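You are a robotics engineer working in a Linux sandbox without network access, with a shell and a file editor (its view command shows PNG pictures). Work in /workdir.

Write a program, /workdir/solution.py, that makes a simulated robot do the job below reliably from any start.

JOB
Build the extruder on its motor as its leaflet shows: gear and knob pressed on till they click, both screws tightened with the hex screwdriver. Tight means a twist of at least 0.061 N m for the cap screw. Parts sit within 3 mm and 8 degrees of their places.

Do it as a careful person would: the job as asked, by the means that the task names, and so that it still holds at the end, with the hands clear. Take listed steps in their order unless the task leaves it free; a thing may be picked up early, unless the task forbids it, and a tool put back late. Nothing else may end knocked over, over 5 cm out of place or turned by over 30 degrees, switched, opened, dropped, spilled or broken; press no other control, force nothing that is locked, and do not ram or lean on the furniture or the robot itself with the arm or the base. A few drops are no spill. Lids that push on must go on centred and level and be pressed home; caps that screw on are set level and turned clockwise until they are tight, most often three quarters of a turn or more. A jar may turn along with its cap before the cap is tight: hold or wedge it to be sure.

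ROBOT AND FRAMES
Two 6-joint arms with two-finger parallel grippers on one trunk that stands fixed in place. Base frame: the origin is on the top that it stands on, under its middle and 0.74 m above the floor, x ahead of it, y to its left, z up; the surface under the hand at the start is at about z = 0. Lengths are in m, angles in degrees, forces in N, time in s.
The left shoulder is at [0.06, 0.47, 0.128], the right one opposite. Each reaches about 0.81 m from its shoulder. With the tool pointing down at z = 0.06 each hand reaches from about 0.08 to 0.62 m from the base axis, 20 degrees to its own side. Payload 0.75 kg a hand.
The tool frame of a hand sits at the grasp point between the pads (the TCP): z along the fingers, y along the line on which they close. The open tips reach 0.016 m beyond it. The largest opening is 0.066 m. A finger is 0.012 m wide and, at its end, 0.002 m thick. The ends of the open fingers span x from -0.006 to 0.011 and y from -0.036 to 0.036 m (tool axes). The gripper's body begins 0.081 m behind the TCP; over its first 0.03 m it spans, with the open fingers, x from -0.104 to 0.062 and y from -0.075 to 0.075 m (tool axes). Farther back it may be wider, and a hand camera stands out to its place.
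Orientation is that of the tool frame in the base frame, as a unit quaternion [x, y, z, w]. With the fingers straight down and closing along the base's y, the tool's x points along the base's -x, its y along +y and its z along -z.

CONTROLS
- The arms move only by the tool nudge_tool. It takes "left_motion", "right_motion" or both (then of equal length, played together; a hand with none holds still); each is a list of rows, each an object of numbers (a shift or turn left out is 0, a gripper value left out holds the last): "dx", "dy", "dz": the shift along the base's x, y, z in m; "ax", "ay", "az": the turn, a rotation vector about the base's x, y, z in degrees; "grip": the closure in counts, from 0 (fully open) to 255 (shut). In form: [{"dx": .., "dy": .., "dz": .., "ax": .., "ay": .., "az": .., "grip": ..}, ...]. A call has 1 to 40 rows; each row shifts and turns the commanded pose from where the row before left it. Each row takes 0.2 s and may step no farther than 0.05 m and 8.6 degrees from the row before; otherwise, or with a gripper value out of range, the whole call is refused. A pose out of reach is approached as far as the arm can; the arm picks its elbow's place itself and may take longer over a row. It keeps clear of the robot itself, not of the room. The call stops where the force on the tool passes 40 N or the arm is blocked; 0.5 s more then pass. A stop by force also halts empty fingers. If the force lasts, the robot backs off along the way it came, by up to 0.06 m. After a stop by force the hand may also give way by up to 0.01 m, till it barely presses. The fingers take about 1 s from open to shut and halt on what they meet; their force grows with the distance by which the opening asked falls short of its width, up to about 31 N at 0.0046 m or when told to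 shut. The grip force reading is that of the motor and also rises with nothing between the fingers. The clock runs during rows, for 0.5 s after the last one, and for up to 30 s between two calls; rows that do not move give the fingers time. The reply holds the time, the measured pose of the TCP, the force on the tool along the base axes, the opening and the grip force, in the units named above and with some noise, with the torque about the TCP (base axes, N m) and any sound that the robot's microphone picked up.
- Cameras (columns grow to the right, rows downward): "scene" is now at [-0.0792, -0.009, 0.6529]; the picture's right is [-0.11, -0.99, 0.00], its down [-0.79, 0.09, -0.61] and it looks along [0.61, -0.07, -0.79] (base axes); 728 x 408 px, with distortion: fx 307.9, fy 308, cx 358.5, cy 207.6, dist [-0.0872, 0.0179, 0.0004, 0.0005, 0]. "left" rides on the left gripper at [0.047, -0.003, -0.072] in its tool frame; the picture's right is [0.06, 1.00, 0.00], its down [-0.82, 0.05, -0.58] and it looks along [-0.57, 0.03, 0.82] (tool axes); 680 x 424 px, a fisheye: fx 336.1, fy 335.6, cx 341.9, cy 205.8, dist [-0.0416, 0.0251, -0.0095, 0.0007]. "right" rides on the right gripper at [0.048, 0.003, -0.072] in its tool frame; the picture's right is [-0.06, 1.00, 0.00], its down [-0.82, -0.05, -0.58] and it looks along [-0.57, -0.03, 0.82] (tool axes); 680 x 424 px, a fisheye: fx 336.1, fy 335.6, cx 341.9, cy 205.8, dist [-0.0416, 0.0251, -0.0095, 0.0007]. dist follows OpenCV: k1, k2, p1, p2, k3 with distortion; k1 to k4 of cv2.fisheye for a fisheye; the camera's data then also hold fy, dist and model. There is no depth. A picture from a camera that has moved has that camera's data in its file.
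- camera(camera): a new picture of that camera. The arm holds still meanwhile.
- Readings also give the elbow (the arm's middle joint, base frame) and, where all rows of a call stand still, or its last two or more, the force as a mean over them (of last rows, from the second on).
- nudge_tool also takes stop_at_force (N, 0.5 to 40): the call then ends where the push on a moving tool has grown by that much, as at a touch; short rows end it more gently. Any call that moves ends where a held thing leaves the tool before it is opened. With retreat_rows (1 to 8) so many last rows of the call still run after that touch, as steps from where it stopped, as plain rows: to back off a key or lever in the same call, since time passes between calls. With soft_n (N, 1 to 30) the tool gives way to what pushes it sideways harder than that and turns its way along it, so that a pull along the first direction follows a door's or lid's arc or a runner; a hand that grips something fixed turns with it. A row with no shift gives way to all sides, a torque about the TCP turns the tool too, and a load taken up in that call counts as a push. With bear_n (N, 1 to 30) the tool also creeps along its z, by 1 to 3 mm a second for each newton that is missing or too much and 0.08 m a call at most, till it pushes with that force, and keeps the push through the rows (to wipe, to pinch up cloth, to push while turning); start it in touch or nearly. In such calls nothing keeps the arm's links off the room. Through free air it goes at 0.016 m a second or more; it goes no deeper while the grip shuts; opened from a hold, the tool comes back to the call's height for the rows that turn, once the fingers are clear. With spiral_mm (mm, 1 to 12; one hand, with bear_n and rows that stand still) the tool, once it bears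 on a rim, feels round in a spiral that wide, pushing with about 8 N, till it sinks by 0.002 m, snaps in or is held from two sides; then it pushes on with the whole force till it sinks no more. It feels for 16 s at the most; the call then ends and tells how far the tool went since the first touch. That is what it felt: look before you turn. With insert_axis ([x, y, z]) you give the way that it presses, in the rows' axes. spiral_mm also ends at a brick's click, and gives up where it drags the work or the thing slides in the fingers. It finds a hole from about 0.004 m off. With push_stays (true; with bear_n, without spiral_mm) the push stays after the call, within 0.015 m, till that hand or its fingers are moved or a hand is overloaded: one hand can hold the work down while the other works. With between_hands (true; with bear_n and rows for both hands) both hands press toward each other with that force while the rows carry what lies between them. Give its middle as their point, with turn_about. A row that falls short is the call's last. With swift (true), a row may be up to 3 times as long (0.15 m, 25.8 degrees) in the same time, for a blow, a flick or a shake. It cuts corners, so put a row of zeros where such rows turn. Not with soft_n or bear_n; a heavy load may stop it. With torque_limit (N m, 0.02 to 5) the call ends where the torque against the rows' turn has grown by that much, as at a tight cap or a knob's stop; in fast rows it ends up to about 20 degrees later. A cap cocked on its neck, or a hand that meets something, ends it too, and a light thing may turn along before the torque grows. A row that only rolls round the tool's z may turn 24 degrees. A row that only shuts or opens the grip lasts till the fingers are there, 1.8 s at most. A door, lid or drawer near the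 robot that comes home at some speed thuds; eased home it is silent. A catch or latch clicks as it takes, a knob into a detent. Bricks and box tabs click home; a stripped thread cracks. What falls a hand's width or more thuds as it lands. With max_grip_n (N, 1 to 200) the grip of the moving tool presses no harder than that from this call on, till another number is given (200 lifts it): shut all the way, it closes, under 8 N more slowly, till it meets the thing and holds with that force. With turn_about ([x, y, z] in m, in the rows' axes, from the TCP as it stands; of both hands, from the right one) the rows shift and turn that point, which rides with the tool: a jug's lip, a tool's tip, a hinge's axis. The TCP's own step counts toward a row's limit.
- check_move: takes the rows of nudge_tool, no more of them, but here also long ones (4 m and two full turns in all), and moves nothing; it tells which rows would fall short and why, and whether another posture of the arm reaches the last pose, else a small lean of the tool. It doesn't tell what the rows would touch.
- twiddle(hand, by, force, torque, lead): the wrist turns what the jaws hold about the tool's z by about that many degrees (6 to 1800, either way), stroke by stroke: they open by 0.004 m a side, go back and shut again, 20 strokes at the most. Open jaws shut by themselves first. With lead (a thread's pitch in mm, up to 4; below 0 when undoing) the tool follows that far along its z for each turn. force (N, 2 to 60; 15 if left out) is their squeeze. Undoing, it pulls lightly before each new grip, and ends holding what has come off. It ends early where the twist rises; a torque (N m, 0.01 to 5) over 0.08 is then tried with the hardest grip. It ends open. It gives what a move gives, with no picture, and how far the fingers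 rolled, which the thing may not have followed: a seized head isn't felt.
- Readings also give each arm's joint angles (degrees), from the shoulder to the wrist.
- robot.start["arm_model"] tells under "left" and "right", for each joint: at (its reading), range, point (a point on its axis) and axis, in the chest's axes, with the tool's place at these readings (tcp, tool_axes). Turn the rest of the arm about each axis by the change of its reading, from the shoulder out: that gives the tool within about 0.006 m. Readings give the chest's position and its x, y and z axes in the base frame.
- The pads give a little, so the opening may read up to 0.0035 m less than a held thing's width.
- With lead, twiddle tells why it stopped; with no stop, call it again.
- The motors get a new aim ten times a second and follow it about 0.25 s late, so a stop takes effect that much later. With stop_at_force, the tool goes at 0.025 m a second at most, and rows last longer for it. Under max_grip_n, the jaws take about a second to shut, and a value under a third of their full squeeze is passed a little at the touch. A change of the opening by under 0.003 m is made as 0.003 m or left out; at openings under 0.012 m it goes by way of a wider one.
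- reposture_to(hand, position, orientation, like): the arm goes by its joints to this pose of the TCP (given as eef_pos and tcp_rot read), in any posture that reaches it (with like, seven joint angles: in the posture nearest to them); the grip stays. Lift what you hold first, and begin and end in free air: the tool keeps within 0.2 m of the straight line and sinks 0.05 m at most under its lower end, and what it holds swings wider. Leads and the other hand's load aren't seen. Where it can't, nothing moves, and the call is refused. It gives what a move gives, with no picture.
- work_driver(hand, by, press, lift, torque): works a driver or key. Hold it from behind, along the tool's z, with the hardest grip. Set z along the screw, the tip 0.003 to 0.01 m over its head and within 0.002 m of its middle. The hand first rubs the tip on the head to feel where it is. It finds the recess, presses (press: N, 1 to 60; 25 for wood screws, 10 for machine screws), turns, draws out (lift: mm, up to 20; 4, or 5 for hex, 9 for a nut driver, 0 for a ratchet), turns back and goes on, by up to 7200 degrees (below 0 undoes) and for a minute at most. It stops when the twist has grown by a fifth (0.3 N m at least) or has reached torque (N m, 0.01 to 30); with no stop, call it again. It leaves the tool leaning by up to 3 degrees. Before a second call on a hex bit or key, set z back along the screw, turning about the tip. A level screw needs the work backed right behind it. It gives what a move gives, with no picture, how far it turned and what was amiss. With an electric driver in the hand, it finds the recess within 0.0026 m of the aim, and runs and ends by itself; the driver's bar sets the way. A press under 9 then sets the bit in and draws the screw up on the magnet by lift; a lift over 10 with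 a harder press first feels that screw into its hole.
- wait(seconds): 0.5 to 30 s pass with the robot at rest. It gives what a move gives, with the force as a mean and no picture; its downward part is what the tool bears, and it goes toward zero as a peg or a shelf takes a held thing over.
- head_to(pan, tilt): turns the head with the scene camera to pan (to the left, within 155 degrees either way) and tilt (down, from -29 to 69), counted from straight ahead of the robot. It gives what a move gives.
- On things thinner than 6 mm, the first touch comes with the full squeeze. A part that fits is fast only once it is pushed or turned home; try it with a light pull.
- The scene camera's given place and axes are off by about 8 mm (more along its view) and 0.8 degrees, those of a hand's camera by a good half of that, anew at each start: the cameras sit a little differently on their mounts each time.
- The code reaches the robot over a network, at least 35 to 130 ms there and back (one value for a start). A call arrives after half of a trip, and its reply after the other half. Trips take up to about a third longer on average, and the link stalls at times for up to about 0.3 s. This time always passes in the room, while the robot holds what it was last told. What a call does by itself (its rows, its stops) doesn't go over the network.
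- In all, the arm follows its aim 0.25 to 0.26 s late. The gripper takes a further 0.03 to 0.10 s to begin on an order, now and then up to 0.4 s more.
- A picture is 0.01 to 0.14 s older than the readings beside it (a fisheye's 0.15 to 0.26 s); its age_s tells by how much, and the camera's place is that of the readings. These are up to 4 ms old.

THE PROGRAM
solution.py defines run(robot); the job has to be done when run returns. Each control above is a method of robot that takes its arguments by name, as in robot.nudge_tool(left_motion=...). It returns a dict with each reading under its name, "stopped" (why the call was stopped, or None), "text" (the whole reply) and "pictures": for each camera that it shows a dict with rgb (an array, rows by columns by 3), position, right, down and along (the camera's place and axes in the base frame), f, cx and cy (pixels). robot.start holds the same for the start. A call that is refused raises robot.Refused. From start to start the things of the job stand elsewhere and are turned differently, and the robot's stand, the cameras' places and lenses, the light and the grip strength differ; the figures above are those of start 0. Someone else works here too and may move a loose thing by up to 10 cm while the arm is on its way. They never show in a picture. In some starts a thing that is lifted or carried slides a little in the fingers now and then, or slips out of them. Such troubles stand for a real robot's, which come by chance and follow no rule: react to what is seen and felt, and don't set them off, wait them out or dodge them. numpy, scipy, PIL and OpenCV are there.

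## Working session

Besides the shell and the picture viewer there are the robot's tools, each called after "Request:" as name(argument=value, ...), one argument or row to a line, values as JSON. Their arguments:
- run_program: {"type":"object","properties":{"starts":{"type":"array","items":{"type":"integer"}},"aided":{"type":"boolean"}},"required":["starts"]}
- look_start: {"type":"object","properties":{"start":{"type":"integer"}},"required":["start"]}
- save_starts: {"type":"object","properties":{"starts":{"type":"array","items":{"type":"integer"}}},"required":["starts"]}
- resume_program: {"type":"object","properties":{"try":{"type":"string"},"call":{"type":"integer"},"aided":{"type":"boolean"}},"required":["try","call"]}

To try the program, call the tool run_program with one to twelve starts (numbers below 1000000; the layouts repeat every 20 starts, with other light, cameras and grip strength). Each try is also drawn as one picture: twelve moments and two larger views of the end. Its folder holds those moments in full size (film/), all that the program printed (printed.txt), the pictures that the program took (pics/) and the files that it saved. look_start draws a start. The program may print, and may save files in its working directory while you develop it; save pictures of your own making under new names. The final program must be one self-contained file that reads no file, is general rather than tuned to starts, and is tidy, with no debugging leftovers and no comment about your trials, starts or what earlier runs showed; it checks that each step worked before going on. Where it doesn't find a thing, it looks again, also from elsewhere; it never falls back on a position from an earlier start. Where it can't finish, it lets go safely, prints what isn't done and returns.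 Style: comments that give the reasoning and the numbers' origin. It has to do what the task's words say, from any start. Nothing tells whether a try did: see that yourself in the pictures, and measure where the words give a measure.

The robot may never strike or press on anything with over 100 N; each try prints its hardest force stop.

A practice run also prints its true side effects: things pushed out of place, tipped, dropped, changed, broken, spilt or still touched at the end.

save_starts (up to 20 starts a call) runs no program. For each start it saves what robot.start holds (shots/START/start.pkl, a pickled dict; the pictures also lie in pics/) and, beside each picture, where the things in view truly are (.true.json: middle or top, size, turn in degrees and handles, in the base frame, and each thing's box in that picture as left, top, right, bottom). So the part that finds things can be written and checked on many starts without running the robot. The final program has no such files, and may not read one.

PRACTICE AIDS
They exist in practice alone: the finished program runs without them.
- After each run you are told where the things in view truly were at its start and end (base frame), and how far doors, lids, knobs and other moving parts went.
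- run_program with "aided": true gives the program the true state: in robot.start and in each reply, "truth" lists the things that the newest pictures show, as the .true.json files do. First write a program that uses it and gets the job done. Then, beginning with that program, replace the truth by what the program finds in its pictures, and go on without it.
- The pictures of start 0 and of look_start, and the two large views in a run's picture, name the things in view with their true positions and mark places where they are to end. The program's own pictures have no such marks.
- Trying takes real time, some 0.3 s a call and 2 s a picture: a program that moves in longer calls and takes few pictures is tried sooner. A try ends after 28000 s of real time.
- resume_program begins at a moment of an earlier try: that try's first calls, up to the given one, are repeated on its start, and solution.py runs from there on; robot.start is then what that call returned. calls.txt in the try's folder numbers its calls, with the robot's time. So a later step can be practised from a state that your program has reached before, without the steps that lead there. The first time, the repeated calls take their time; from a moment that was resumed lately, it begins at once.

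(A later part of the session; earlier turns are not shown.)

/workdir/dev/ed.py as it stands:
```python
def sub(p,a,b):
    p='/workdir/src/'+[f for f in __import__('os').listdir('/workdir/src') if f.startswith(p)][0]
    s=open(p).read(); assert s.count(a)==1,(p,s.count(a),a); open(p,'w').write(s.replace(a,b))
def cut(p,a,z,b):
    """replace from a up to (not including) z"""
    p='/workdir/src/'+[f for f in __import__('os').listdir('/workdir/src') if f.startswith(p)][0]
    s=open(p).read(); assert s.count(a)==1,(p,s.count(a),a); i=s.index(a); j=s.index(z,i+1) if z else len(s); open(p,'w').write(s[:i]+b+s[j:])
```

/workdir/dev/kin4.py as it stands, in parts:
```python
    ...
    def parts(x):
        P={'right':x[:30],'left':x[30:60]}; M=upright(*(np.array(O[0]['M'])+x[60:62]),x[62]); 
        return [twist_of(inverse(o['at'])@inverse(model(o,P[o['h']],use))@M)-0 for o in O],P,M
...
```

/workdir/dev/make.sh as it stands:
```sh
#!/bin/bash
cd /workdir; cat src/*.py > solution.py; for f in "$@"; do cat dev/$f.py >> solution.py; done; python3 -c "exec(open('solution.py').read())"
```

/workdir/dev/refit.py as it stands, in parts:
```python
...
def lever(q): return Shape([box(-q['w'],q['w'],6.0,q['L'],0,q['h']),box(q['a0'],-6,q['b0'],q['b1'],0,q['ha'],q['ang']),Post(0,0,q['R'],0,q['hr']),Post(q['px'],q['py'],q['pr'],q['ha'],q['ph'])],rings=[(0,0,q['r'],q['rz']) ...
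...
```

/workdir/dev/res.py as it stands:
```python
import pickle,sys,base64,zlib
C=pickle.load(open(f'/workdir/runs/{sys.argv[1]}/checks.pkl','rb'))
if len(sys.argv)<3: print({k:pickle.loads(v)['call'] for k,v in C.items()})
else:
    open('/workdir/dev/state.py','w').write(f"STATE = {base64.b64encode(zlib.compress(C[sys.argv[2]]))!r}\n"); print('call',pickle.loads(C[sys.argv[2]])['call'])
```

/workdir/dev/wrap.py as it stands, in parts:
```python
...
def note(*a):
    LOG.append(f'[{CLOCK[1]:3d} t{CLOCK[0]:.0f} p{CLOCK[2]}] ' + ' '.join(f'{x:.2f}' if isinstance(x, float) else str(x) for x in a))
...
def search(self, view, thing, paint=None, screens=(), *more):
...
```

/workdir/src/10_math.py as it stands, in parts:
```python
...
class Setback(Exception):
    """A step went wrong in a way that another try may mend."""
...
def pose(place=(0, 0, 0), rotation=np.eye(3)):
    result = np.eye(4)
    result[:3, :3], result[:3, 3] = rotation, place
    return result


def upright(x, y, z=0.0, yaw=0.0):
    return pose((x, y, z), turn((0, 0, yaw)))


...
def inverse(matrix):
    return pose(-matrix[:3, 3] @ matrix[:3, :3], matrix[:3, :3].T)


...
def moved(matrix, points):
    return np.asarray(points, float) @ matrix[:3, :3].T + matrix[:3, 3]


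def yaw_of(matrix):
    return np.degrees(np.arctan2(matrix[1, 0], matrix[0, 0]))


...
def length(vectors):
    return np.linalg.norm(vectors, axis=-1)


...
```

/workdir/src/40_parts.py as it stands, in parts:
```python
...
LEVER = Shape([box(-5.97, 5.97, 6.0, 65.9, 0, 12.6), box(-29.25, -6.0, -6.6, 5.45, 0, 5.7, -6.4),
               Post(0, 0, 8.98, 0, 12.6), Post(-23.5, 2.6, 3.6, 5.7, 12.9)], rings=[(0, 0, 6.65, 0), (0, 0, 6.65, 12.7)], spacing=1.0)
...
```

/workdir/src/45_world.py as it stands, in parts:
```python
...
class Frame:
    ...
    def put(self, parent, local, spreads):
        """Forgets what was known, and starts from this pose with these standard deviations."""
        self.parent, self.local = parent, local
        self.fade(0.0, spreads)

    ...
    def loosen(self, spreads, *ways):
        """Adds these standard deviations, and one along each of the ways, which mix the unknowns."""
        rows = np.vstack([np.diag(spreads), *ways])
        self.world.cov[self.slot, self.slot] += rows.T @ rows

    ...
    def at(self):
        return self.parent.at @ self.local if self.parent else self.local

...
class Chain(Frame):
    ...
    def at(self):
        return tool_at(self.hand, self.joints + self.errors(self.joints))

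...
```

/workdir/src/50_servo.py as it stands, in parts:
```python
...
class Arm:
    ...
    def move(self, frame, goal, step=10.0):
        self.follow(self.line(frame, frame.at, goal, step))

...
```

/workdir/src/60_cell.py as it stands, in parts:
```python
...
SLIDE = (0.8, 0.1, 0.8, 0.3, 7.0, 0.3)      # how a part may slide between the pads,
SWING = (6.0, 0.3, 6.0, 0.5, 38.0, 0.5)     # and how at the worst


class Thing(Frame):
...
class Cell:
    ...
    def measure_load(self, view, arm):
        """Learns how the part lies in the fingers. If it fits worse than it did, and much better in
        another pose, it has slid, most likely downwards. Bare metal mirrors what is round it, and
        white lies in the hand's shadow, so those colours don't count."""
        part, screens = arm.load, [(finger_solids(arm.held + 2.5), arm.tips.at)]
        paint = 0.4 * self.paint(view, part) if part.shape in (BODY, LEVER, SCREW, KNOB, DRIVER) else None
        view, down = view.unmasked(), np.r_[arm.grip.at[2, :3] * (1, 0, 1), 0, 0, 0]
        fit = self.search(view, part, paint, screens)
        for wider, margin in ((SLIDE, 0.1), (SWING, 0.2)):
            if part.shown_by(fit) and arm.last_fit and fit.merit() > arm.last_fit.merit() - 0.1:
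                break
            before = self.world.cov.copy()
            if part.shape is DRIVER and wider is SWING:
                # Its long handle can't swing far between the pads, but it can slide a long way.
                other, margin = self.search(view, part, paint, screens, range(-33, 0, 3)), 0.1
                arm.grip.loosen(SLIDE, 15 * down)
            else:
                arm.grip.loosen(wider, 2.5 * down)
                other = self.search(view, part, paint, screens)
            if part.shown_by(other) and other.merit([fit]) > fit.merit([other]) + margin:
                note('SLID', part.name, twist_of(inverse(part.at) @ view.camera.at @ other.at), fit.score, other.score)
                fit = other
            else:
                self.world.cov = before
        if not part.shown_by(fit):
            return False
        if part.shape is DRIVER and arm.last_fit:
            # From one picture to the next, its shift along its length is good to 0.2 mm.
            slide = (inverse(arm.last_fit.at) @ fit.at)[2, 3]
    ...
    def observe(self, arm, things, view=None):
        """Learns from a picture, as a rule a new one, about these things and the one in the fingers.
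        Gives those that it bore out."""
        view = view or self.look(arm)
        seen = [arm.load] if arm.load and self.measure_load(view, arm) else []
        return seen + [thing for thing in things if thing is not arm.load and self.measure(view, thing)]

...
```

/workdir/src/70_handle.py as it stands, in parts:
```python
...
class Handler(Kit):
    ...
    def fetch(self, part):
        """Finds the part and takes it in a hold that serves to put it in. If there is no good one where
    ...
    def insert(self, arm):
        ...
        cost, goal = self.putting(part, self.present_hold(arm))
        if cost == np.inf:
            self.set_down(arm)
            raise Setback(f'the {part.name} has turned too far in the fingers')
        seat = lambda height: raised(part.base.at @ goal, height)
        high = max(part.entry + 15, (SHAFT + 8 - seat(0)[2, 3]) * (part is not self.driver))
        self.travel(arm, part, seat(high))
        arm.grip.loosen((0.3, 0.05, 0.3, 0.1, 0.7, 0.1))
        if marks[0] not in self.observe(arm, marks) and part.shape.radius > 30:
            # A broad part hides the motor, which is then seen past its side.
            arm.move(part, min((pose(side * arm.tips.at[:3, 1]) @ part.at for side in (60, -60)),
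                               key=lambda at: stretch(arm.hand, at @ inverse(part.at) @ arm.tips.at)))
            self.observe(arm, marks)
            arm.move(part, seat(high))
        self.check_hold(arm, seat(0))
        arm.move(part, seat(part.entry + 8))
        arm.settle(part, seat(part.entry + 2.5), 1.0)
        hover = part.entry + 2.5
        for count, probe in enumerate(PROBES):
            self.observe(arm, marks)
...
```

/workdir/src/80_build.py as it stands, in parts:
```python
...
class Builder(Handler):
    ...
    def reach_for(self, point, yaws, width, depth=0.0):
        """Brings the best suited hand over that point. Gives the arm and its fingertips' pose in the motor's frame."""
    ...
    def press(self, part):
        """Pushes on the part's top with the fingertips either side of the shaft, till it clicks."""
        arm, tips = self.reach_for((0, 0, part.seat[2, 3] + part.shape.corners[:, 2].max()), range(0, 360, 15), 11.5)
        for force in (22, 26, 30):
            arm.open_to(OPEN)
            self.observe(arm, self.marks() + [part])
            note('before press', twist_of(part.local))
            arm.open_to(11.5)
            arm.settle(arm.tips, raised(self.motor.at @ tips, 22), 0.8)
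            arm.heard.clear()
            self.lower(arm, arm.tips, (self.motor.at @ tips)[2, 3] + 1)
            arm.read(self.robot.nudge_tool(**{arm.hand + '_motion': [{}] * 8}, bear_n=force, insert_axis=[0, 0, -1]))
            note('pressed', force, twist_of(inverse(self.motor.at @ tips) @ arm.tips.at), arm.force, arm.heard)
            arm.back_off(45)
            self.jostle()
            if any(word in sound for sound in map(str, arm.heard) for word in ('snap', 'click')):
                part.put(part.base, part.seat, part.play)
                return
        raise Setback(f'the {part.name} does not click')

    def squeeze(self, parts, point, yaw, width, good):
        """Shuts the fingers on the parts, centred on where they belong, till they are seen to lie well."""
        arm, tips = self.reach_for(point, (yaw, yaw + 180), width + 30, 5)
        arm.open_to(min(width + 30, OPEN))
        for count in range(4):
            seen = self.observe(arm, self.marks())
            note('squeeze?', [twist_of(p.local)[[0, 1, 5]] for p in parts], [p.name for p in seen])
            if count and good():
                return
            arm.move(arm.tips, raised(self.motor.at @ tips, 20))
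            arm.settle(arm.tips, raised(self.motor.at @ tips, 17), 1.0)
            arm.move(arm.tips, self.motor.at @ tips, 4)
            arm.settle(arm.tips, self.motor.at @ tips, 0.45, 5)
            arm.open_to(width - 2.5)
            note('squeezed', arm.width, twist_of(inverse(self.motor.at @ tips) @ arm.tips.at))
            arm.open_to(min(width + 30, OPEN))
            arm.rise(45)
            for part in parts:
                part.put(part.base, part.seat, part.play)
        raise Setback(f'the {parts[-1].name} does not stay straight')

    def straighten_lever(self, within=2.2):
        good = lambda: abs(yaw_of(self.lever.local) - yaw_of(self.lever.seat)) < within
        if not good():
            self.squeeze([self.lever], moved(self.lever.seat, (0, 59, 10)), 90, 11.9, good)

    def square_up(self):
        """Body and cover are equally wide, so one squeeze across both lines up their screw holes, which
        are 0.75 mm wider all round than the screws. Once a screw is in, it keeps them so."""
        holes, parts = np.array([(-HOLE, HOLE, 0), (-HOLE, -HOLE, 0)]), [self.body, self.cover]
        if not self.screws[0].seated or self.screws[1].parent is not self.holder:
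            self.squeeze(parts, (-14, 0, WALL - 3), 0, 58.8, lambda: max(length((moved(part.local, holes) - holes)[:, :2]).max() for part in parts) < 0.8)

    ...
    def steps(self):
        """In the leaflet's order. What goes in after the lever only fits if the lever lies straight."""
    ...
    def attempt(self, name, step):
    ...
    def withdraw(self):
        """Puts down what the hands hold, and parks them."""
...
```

View /workdir/dev/a.png

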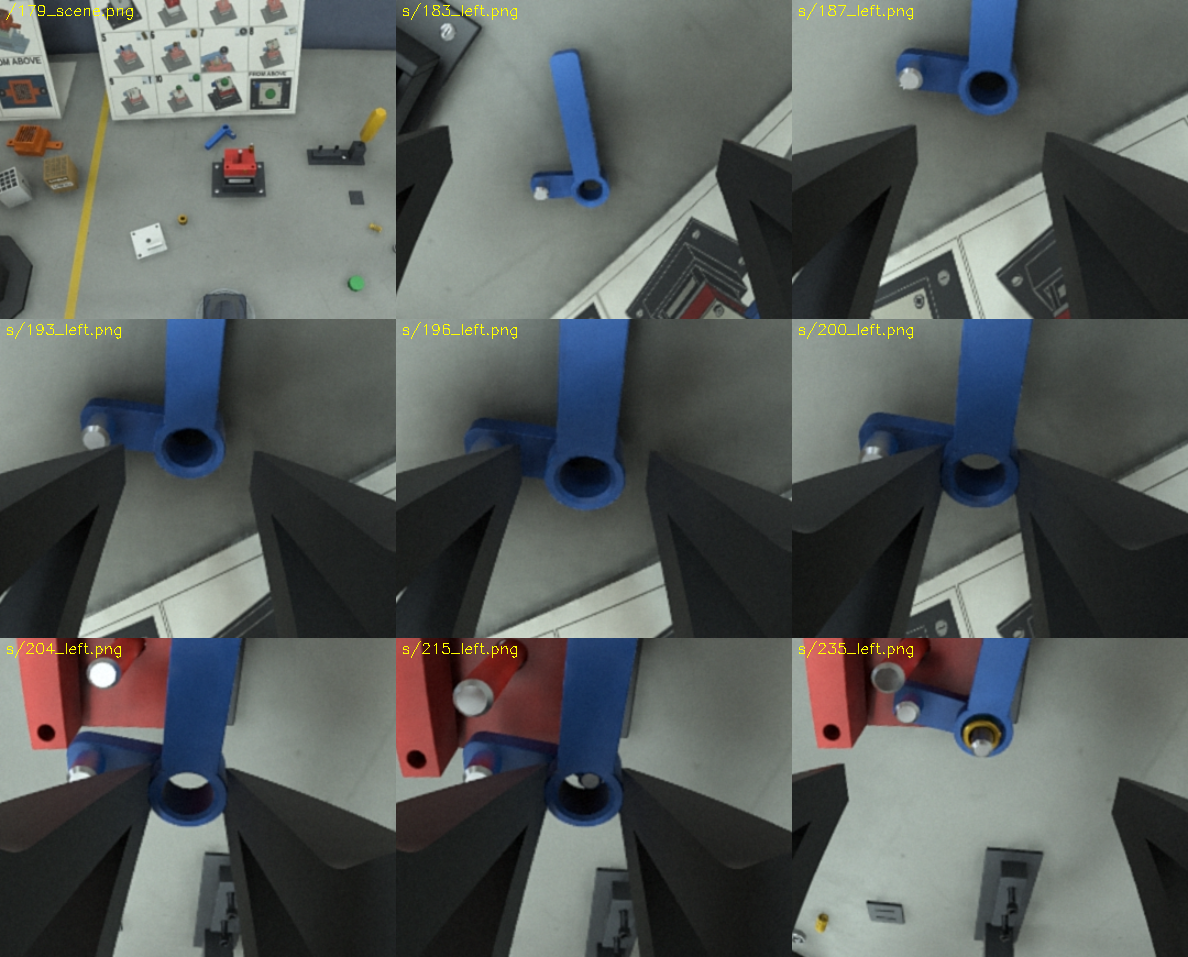

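```bash
cd /workdir/dev; cat > /tmp/e1.py <<'EOF'
from ed import *
sub('60', """SWING = (6.0, 0.3, 6.0, 0.5, 38.0, 0.5)     # and how at the worst
""", """SWING = (6.0, 0.3, 6.0, 0.5, 38.0, 0.5)     # and how at the worst
SWIVEL = (0, 0, 0, 0, 0, 15.0)              # how the lever may turn about its round hub, if that is what they pinch
""")
sub('60', """        fit = self.search(view, part, paint, screens)
        for wider, margin in ((SLIDE, 0.1), (SWING, 0.2)):
""", """        swivels = part.shape is LEVER and length((part.at - arm.grip.at)[:3, 3]) < 18
        part.loosen(np.multiply(SWIVEL, 0.15 * swivels))
        fit = self.search(view, part, paint, screens)
        for wider, margin in [(SLIDE, 0.1)] + [(SWIVEL, 0.1)] * bool(swivels) + [(SWING, 0.2)]:
""")
sub('60', """                arm.grip.loosen(SLIDE, 15 * down)
            else:
""", """                arm.grip.loosen(SLIDE, 15 * down)
            elif wider is SWIVEL:
                part.loosen(SWIVEL)
                other = self.search(view, part, paint, screens)
            else:
""")
sub('70', """            arm.move(part, min((pose(side * arm.tips.at[:3, 1]) @ part.at for side in (60, -60)),
""", """            arm.move(part, min((pose(side * arm.tips.at[:3, 1]) @ seat(high + 10) for side in (60, -60)),
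""")
sub('70', """            # A broad part hides the motor, which is then seen past its side.
""", """            # A broad part hides the motor, which is then seen past its side.
            arm.move(part, seat(high + 10))
""")
sub('70', """            self.observe(arm, marks)
            arm.move(part, seat(high))
""", """            self.observe(arm, marks)
            arm.move(part, seat(high + 10))
""")
cut('80', "    def squeeze(self", "        arm, tips = self.reach_for(point, (yaw", '''    def squeeze(self, parts, point, yaw, width, good, turned=0.0):
        """Shuts the fingers on the parts, centred on where they belong or so far turned from there, till they are seen to lie well."""
''')
sub('80', """                part.put(part.base, part.seat, part.play)
        raise Setback(f'the {parts[-1].name} does not stay straight')
""", """                part.put(part.base, part.seat @ upright(0, 0, 0, turned), part.play)
        raise Setback(f'the {parts[-1].name} does not stay straight')
""")
cut('80', "    def straighten_lever(self", "    def square_up", '''    def straighten_lever(self, within=2.2):
        """The open fingers get round the lever's end only within some 12 degrees of where they are to bring
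        it, so a wider swing is undone in stages."""
        askew = lambda: yaw_of(inverse(self.lever.seat) @ self.lever.local)
        while abs(askew()) > within:
            left = askew() - np.clip(askew(), -8, 8)
            end = moved(self.lever.seat @ upright(0, 0, 0, left), (0, 59, 10))
            self.squeeze([self.lever], end, 90 + left, 11.9, lambda: abs(askew() - left) < within, left)

''')
EOF
PYTHONPATH=. python3 /tmp/e1.py; python3 res.py 042_start184 3; cat > pre2.py <<'EOF'
def HOOK(b):
    arm = b.fetch(b.lever)
    b.lever.local = b.lever.local @ upright(0, 0, 0, 22); note('PERTURBED')
    b.attempt('lever', partial(b.install, b.lever))
    b.straighten_lever()
    askew = lambda: yaw_of(inverse(b.lever.seat) @ b.lever.local)
    for left in (-8, -16, -24):
        end = moved(b.lever.seat @ upright(0, 0, 0, left), (0, 59, 10))
        b.squeeze([b.lever], end, 90 + left, 11.9, lambda: abs(askew() - left) < 3, left)
    note('SWUNG', askew())
    for step in b.steps()[4:5]:
        b.attempt(*step)
    b.withdraw()
EOF
cd ..; dev/make.sh wrap state pre2
```

```text
call 148
```

Request:
resume_program(
  try="042_start184",
  call=148,
)

```text
start 184: the program ran to its end; ended at 701 s after 278 calls; force stops 0; side effects: none; picture: runs/043_start184/film.png
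truly, at the start (base frame, m): extruder body middle [0.324, 0.141, 0.011], turned 174.0 degrees; pivot bush middle [0.074, -0.127, 0.008], turned 9.0 degrees; tension lever middle [0.39, 0.006, 0.007], turned -40.0 degrees; idler bearing middle [0.133, -0.334, 0.004], turned 63.0 degrees; extruder cover middle [0.153, 0.146, 0.007], turned 110.0 degrees; pressure spring middle [0.177, -0.295, 0.005], turned 156.0 degrees; cap screw middle [0.345, -0.2, 0.022], turned 90.0 degrees; cap screw middle [0.345, -0.234, 0.022], turned 90.0 degrees; drive gear middle [0.194, 0.081, 0.007], turned 159.0 degrees; feed knob middle [0.065, -0.239, 0.007], turned 37.0 degrees; hex screwdriver middle [0.343, -0.281, 0.076], turned -90.0 degrees; extruder leaflet middle [0.555, 0.049, 0.133], turned -88.0 degrees; spent cartridge middle [0.292, 0.335, 0.028], turned -78.0 degrees; spring rest middle [0.245, -0.27, 0.003], turned -90.0 degrees; new cartridge middle [0.261, 0.433, 0.028], turned -155.0 degrees; fan hood middle [0.39, 0.43, 0.02], turned -96.0 degrees
truly, at the end (base frame, m): extruder body middle [0.29, -0.03, 0.071], turned -90.0 degrees; pivot bush middle [0.313, -0.054, 0.074], turned -30.0 degrees; tension lever middle [0.304, -0.024, 0.073], turned -92.0 degrees; idler bearing middle [0.133, -0.334, 0.004], turned 63.0 degrees; extruder cover middle [0.153, 0.146, 0.007], turned 110.0 degrees; pressure spring middle [0.294, -0.008, 0.072], turned 90.0 degrees; cap screw middle [0.345, -0.2, 0.022], turned 90.0 degrees; cap screw middle [0.345, -0.234, 0.022], turned 90.0 degrees; drive gear middle [0.194, 0.081, 0.007], turned 159.0 degrees; feed knob middle [0.065, -0.239, 0.007], turned 37.0 degrees; hex screwdriver middle [0.343, -0.281, 0.076], turned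 -90.0 degrees; spent cartridge middle [0.292, 0.335, 0.028], turned -78.0 degrees; new cartridge middle [0.261, 0.433, 0.028], turned -155.0 degrees; spring rest middle [0.245, -0.27, 0.003], turned -90.0 degrees; fan hood middle [0.39, 0.43, 0.02], turned -96.0 degrees; filter tub middle [0.28, 0.59, 0.033], turned -90.0 degrees
Trying again to lever: the lever has turned in the fingers
sim 701 s, 426 calls, 34 pictures, cpu 25 s
```

```bash
cd /workdir; grep -v 'CHECK\|stops so far\|see motor\|see body' runs/043_start184/log.txt | sed 's/  */ /g; s/\[ /[/g' | cut -c1-130
```

```text
[156 t257 p2] see lever 0.54 360 m 0.80 [8.65 16.78 -2.96 0.07 -0.04 49.81] 2.1s
[156 t257 p2] lead lever (0, 0, 0) 0.54 0.95
[156 t257 p2] see lever 0.56 364 m 0.81 [0.12 -0.36 -4.14 -0.11 0.04 0.63] 0.4s
[156 t257 p2] PLAN lever left 3.56 best put 0.62 lean 12.00 tilt 0.01
[160 t264 p3] see lever 0.53 258 m 0.75 [0.37 0.21 -1.47 0.07 -0.1 -0.43] 0.1s
[163 t270 p3] settled 2 [-0.12 -0.33 0.01]
[165 t271 p4] see lever 0.46 249 m 0.84 [-0.18 0.2 0.91 0.02 -0. -0.25] 0.1s
[168 t275 p5] see lever 0.47 224 m 0.92 [-0.3 0.2 0.18 -0.02 -0. -0.27] 0.1s
[169 t276 p5] took lever [0.04 -0.21 -0.48 0.03 -0.09 -0.41] width 16.80
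[172 t279 p6] see lever 0.49 232 m 0.34 [-0.77 0.47 0.56 -0.27 -0.25 -3.56] 0.3s
[172 t279 p6] see lever 0.48 234 m 0.34 [-0.57 -0. -0.09 0.89 1.25 -4.02] 0.8s
[172 t279 p6] see lever 0.48 232 m 0.34 [-0.77 0.47 0.57 -0.28 -0.28 -3.57] 0.7s
[172 t279 p6] see lever 0.48 234 m 0.34 [-0.52 0.01 -0.07 0.9 0.98 -3.98] 7.1s
[172 t279 p6] held [0.48 -0.06 -2.55 0.03 0. 0.16] 16.80
[172 t279 p6] PERTURBED
[175 t295 p7] see lever 0.31 228 m 0.04 [-0.21 -0.05 0.18 0.65 -0.34 -6.02] 0.3s
[175 t295 p7] see lever 0.33 228 m 0.03 [-0.06 0.22 0.3 1.58 -0.75 -5.13] 0.9s
[175 t295 p7] see lever 0.55 233 m 0.27 [-0.25 0.25 0.74 0.02 0.15 -22.94] 0.6s
[175 t295 p7] SLID lever [-0.26 0.26 0.74 0.14 -0.08 -22.94] 0.31 0.55
[175 t295 p7] SETBACK lever the lever has turned in the fingers
[179 t302 p8] see lever 0.58 234 m 0.25 [-0.07 0.08 0.15 0.6 -0.13 -0.19] 0.3s
[181 t306 p8] settled 1 [0.43 0.19 -0. ]
[183 t307 p9] see lever 0.58 234 m 0.24 [-0.04 0.4 0.41 1.18 0. -0.02] 0.3s
[183 t307 p9] grip [0.3 -0.2 -2.74 -0.04 0.55 0.18] doubt [0.23 0.44 0.63 1.08 0.47 0.48]
[194 t331 p9] settled 11 [-0.3 -0.1 0.54]
[202 t340 p9] lower 0.54 lag 3.54 push 7.13
[202 t340 p9] lowered [-0.39 0.02 0.54 -0.39 -0.39 0.07]
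[207 t346 p10] see lever 0.65 204 m 0.00 [-0.38 0.14 0.71 -0.02 -0.02 -5.28] 0.1s
[207 t346 p10] placed lever [-0.31 -0.06 0.2 0. -0. -5.22] True
[211 t351 p11] see lever 0.77 274 m 0.00 [-0.05 0.31 0.69 0.02 -0.07 -0.23] 0.0s
[211 t351 p11] squeeze? [array([23.19, -23.54, -4.9 ])] ['motor', 'body', 'lever']
[220 t369 p11] settled 8 [-0.51 0.1 -1.14]
[224 t376 p11] settled 3 [-0.33 -0.24 -1.14]
[225 t378 p11] squeezed 11.40 [0.3 -0.17 1.44 -0.03 0.12 0.18]
[229 t383 p12] see lever 0.80 272 m 0.00 [-0.25 0.3 0.34 -0.03 -0.07 -0.14] 0.1s
[229 t383 p12] squeeze? [array([23.31, -23.48, 0.36])] ['motor', 'body', 'lever']
[233 t387 p13] see lever 0.68 292 m 0.00 [-0.13 0.18 0.24 -0.04 -0.09 0.07] 0.0s
[233 t387 p13] squeeze? [array([23.25, -23.45, 0.37])] ['motor', 'body', 'lever']
[246 t413 p13] settled 12 [-0.16 0.35 -0.73]
[248 t417 p13] settled 1 [0.05 0.02 -0.53]
[249 t418 p13] squeezed 11.40 [0.3 0.33 1.03 -0.1 -0.03 -0.24]
[253 t423 p14] see lever 0.79 277 m 0.00 [-0.31 -0.08 0.41 -0.02 -0.16 -0.85] 0.1s
[253 t423 p14] squeeze? [array([23.21, -23.79, -8.35])] ['motor', 'body', 'lever']
[257 t427 p15] see lever 0.71 305 m 0.00 [-0.08 0.08 0.32 -0.03 -0.17 -0.03] 0.0s
[257 t427 p15] squeeze? [array([23.15, -23.82, -8.37])] ['motor', 'body', 'lever']
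[263 t439 p15] settled 5 [0.37 0.23 0.89]
[271 t454 p15] settled 7 [-0.07 -0.06 0.2 ]
[272 t456 p15] squeezed 11.20 [0.34 0.14 0.9 0.11 0.21 -0.06]
[276 t461 p16] see lever 0.77 284 m 0.00 [-0.68 -0.05 0.34 -0.05 -0.1 -0.64] 0.1s
[276 t461 p16] squeeze? [array([22.9 , -23.71, -16.12])] ['motor', 'body', 'lever']
[280 t464 p17] see lever 0.74 296 m 0.00 [0.03 0.14 0.41 -0.06 -0.15 -0.04] 0.0s
[280 t464 p17] squeeze? [array([22.87, -23.76, -16.15])] ['motor', 'body', 'lever']
[288 t481 p17] settled 7 [-0.78 -0.26 0.9 ]
[290 t484 p17] settled 1 [0.07 -0.25 -0.61]
[291 t486 p17] squeezed 11.40 [0.13 0.38 0.91 0.03 0.1 0.02]
[295 t490 p18] see lever 0.59 289 m 0.00 [0.36 -0.98 0.49 0.2 0.12 -1.1 ] 0.1s
[295 t490 p18] squeeze? [array([23.76, -24.53, -24.57])] ['motor', 'body', 'lever']
[295 t490 p18] SWUNG -25.07
[299 t494 p19] see lever 0.53 325 m 0.00 [0. -0.33 -0.03 0.04 0.19 0.03] 0.0s
[299 t494 p19] squeeze? [array([23.75, -24.65, -24.56])] ['motor', 'body', 'lever']
[301 t497 p19] settled 1 [-0.26 0.88 0.94]
[306 t507 p19] settled 4 [-0.02 0.39 -0.13]
[307 t508 p19] squeezed 11.40 [1.71 0.32 1.53 0.06 0.22 0.07]
[311 t513 p20] see lever 0.77 292 m 0.00 [-0.1 0.16 0.41 -0.06 -0.15 -0.31] 0.1s
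[311 t513 p20] squeeze? [array([23.35, -23.6 , -16.89])] ['motor', 'body', 'lever']
[315 t517 p21] see lever 0.73 288 m 0.00 [0.05 0.05 0.19 -0.02 -0.05 -0. ] 0.0s
[315 t517 p21] squeeze? [array([23.36, -23.63, -16.9 ])] ['motor', 'body', 'lever']
[318 t523 p21] settled 2 [-0.37 -0.48 0.75]
[343 t569 p21] settled 24 [0.26 -0.54 0.16]
[344 t571 p21] squeezed 11.20 [-0.23 0.65 0.24 -0.22 0.07 0.06]
[348 t576 p22] see lever 0.79 288 m 0.00 [0.13 -0.02 0.32 -0.03 -0.11 -0.45] 0.2s
[348 t576 p22] squeeze? [array([23.59, -23.71, -9.35])] ['motor', 'body', 'lever']
[352 t580 p23] see lever 0.69 289 m 0.00 [0.15 0.19 0.16 -0.01 -0.08 0.15] 0.0s
[352 t580 p23] squeeze? [array([23.65, -23.67, -9.27])] ['motor', 'body', 'lever']
[357 t589 p23] settled 4 [1.01 0.03 0.21]
[362 t599 p23] settled 4 [-0.14 -0.37 -0.56]
[363 t600 p23] squeezed 11.40 [0.46 0.49 1.55 -0.11 -0.06 -0.05]
[367 t604 p24] see lever 0.79 276 m 0.00 [0.48 -0.24 0.4 0.03 -0. -0.33] 0.2s
[367 t604 p24] squeeze? [array([23.93, -23.92, -1.68])] ['motor', 'body', 'lever']
[375 t617 p26] see spring 0.34 123 m 0.17 [2.6 0.49 -0.72 0. -0.02 5.65] 0.1s
[375 t617 p26] lead spring (0, 0, 0) 0.34 0.50
[375 t617 p26] see gear 0.69 154 m 0.52 [-0.56 1.62 -3.01 0. -0. -0.14] 0.0s
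[375 t617 p26] lead gear (0, 0, 0) 0.69 0.81
[380 t627 p27] see spring 0.68 132 m 0.78 [0.18 0.13 -2.8 -0.01 0.01 64.71] 0.1s
[380 t627 p27] lead spring (0, 0, 0) 0.68 1.00
[380 t627 p27] see gear 0.34 193 m 0.30 [-1.71 -2.85 -1.03 0.01 -0.01 -0.01] 0.0s
[380 t627 p27] lead gear (0, 0, 0) 0.34 0.64
[380 t627 p27] see spring 0.68 132 m 0.78 [0.07 0.04 -2.97 -0.02 0. -0.14] 0.1s
[380 t627 p27] PLAN spring right 3.50 best put 2.55 lean 0.00 tilt 0.00
[384 t632 p28] see spring 0.66 134 m 0.84 [0.06 -0.09 -0.52 -0. 0. 0.14] 0.0s
[387 t637 p28] settled 2 [0.25 -0.59 0.84]
[389 t638 p29] see spring 0.67 134 m 0.87 [0.14 0.18 -0.09 -0.03 0.02 0.15] 0.0s
[395 t650 p30] see spring 0.64 133 m 0.87 [-0.11 -0.05 0.14 -0.02 0.01 -0.01] 0.0s
[396 t651 p30] took spring [-0.11 0.11 0.34 -0.15 0.03 0.32] width 9.60
[399 t654 p31] see spring 0.62 133 m 0.00 [0.03 0.11 0.59 -0.31 0.15 -0.17] 0.0s
[399 t654 p31] see spring 0.62 133 m 0.00 [-0. 0.05 0.75 -0.95 0.45 -0.15] 0.1s
[399 t654 p31] see spring 0.62 133 m 0.00 [-0. 0.06 0.74 -0.9 0.42 -0.19] 0.2s
[399 t654 p31] held [-0.32 -0.01 -2.13 -0. 0.11 0.04] 9.60
[402 t660 p32] see spring 0.67 133 m 0.00 [-0.29 0.12 0.47 0. 0.3 -0.35] 0.1s
[402 t660 p32] see lever 0.68 167 m 0.00 [0.29 0.14 0.14 0. -0. -0.12] 0.0s
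[406 t668 p32] settled 3 [-0.22 0.77 0.43]
[408 t669 p33] see spring 0.66 133 m 0.00 [-0.21 0.02 0.38 0. 0.18 -0.42] 0.1s
[408 t669 p33] see lever 0.68 124 m 0.00 [0.14 0.17 0.05 -0.06 0. -0.01] 0.0s
[408 t669 p33] grip [-0.3 -0.01 -2.13 -0. 0.31 0.17] doubt [0.35 0.16 0.61 0.53 0.94 0.43]
[416 t686 p33] settled 8 [-0.08 -0.49 0.01]
[420 t691 p33] lower -1.96 lag -1.96 push 3.58
[420 t691 p33] lowered [-0.77 -1.43 0.34 0.12 0.04 -0.05]
[425 t696 p34] see lever 0.71 299 m 0.00 [-0.23 0.27 -0.07 -0.08 -0.13 0.26] 0.1s
[425 t696 p34] see spring 0.76 79 m 0.00 [-0.25 0.33 -0.44 -0.01 0.05 0.4 ] 0.0s
[425 t696 p34] placed spring [-0.19 0.33 -0.43 0. -0. 0.38] True
```

```bash
cd /workdir; dev/make.sh wrap
```

```text
(no output)
```

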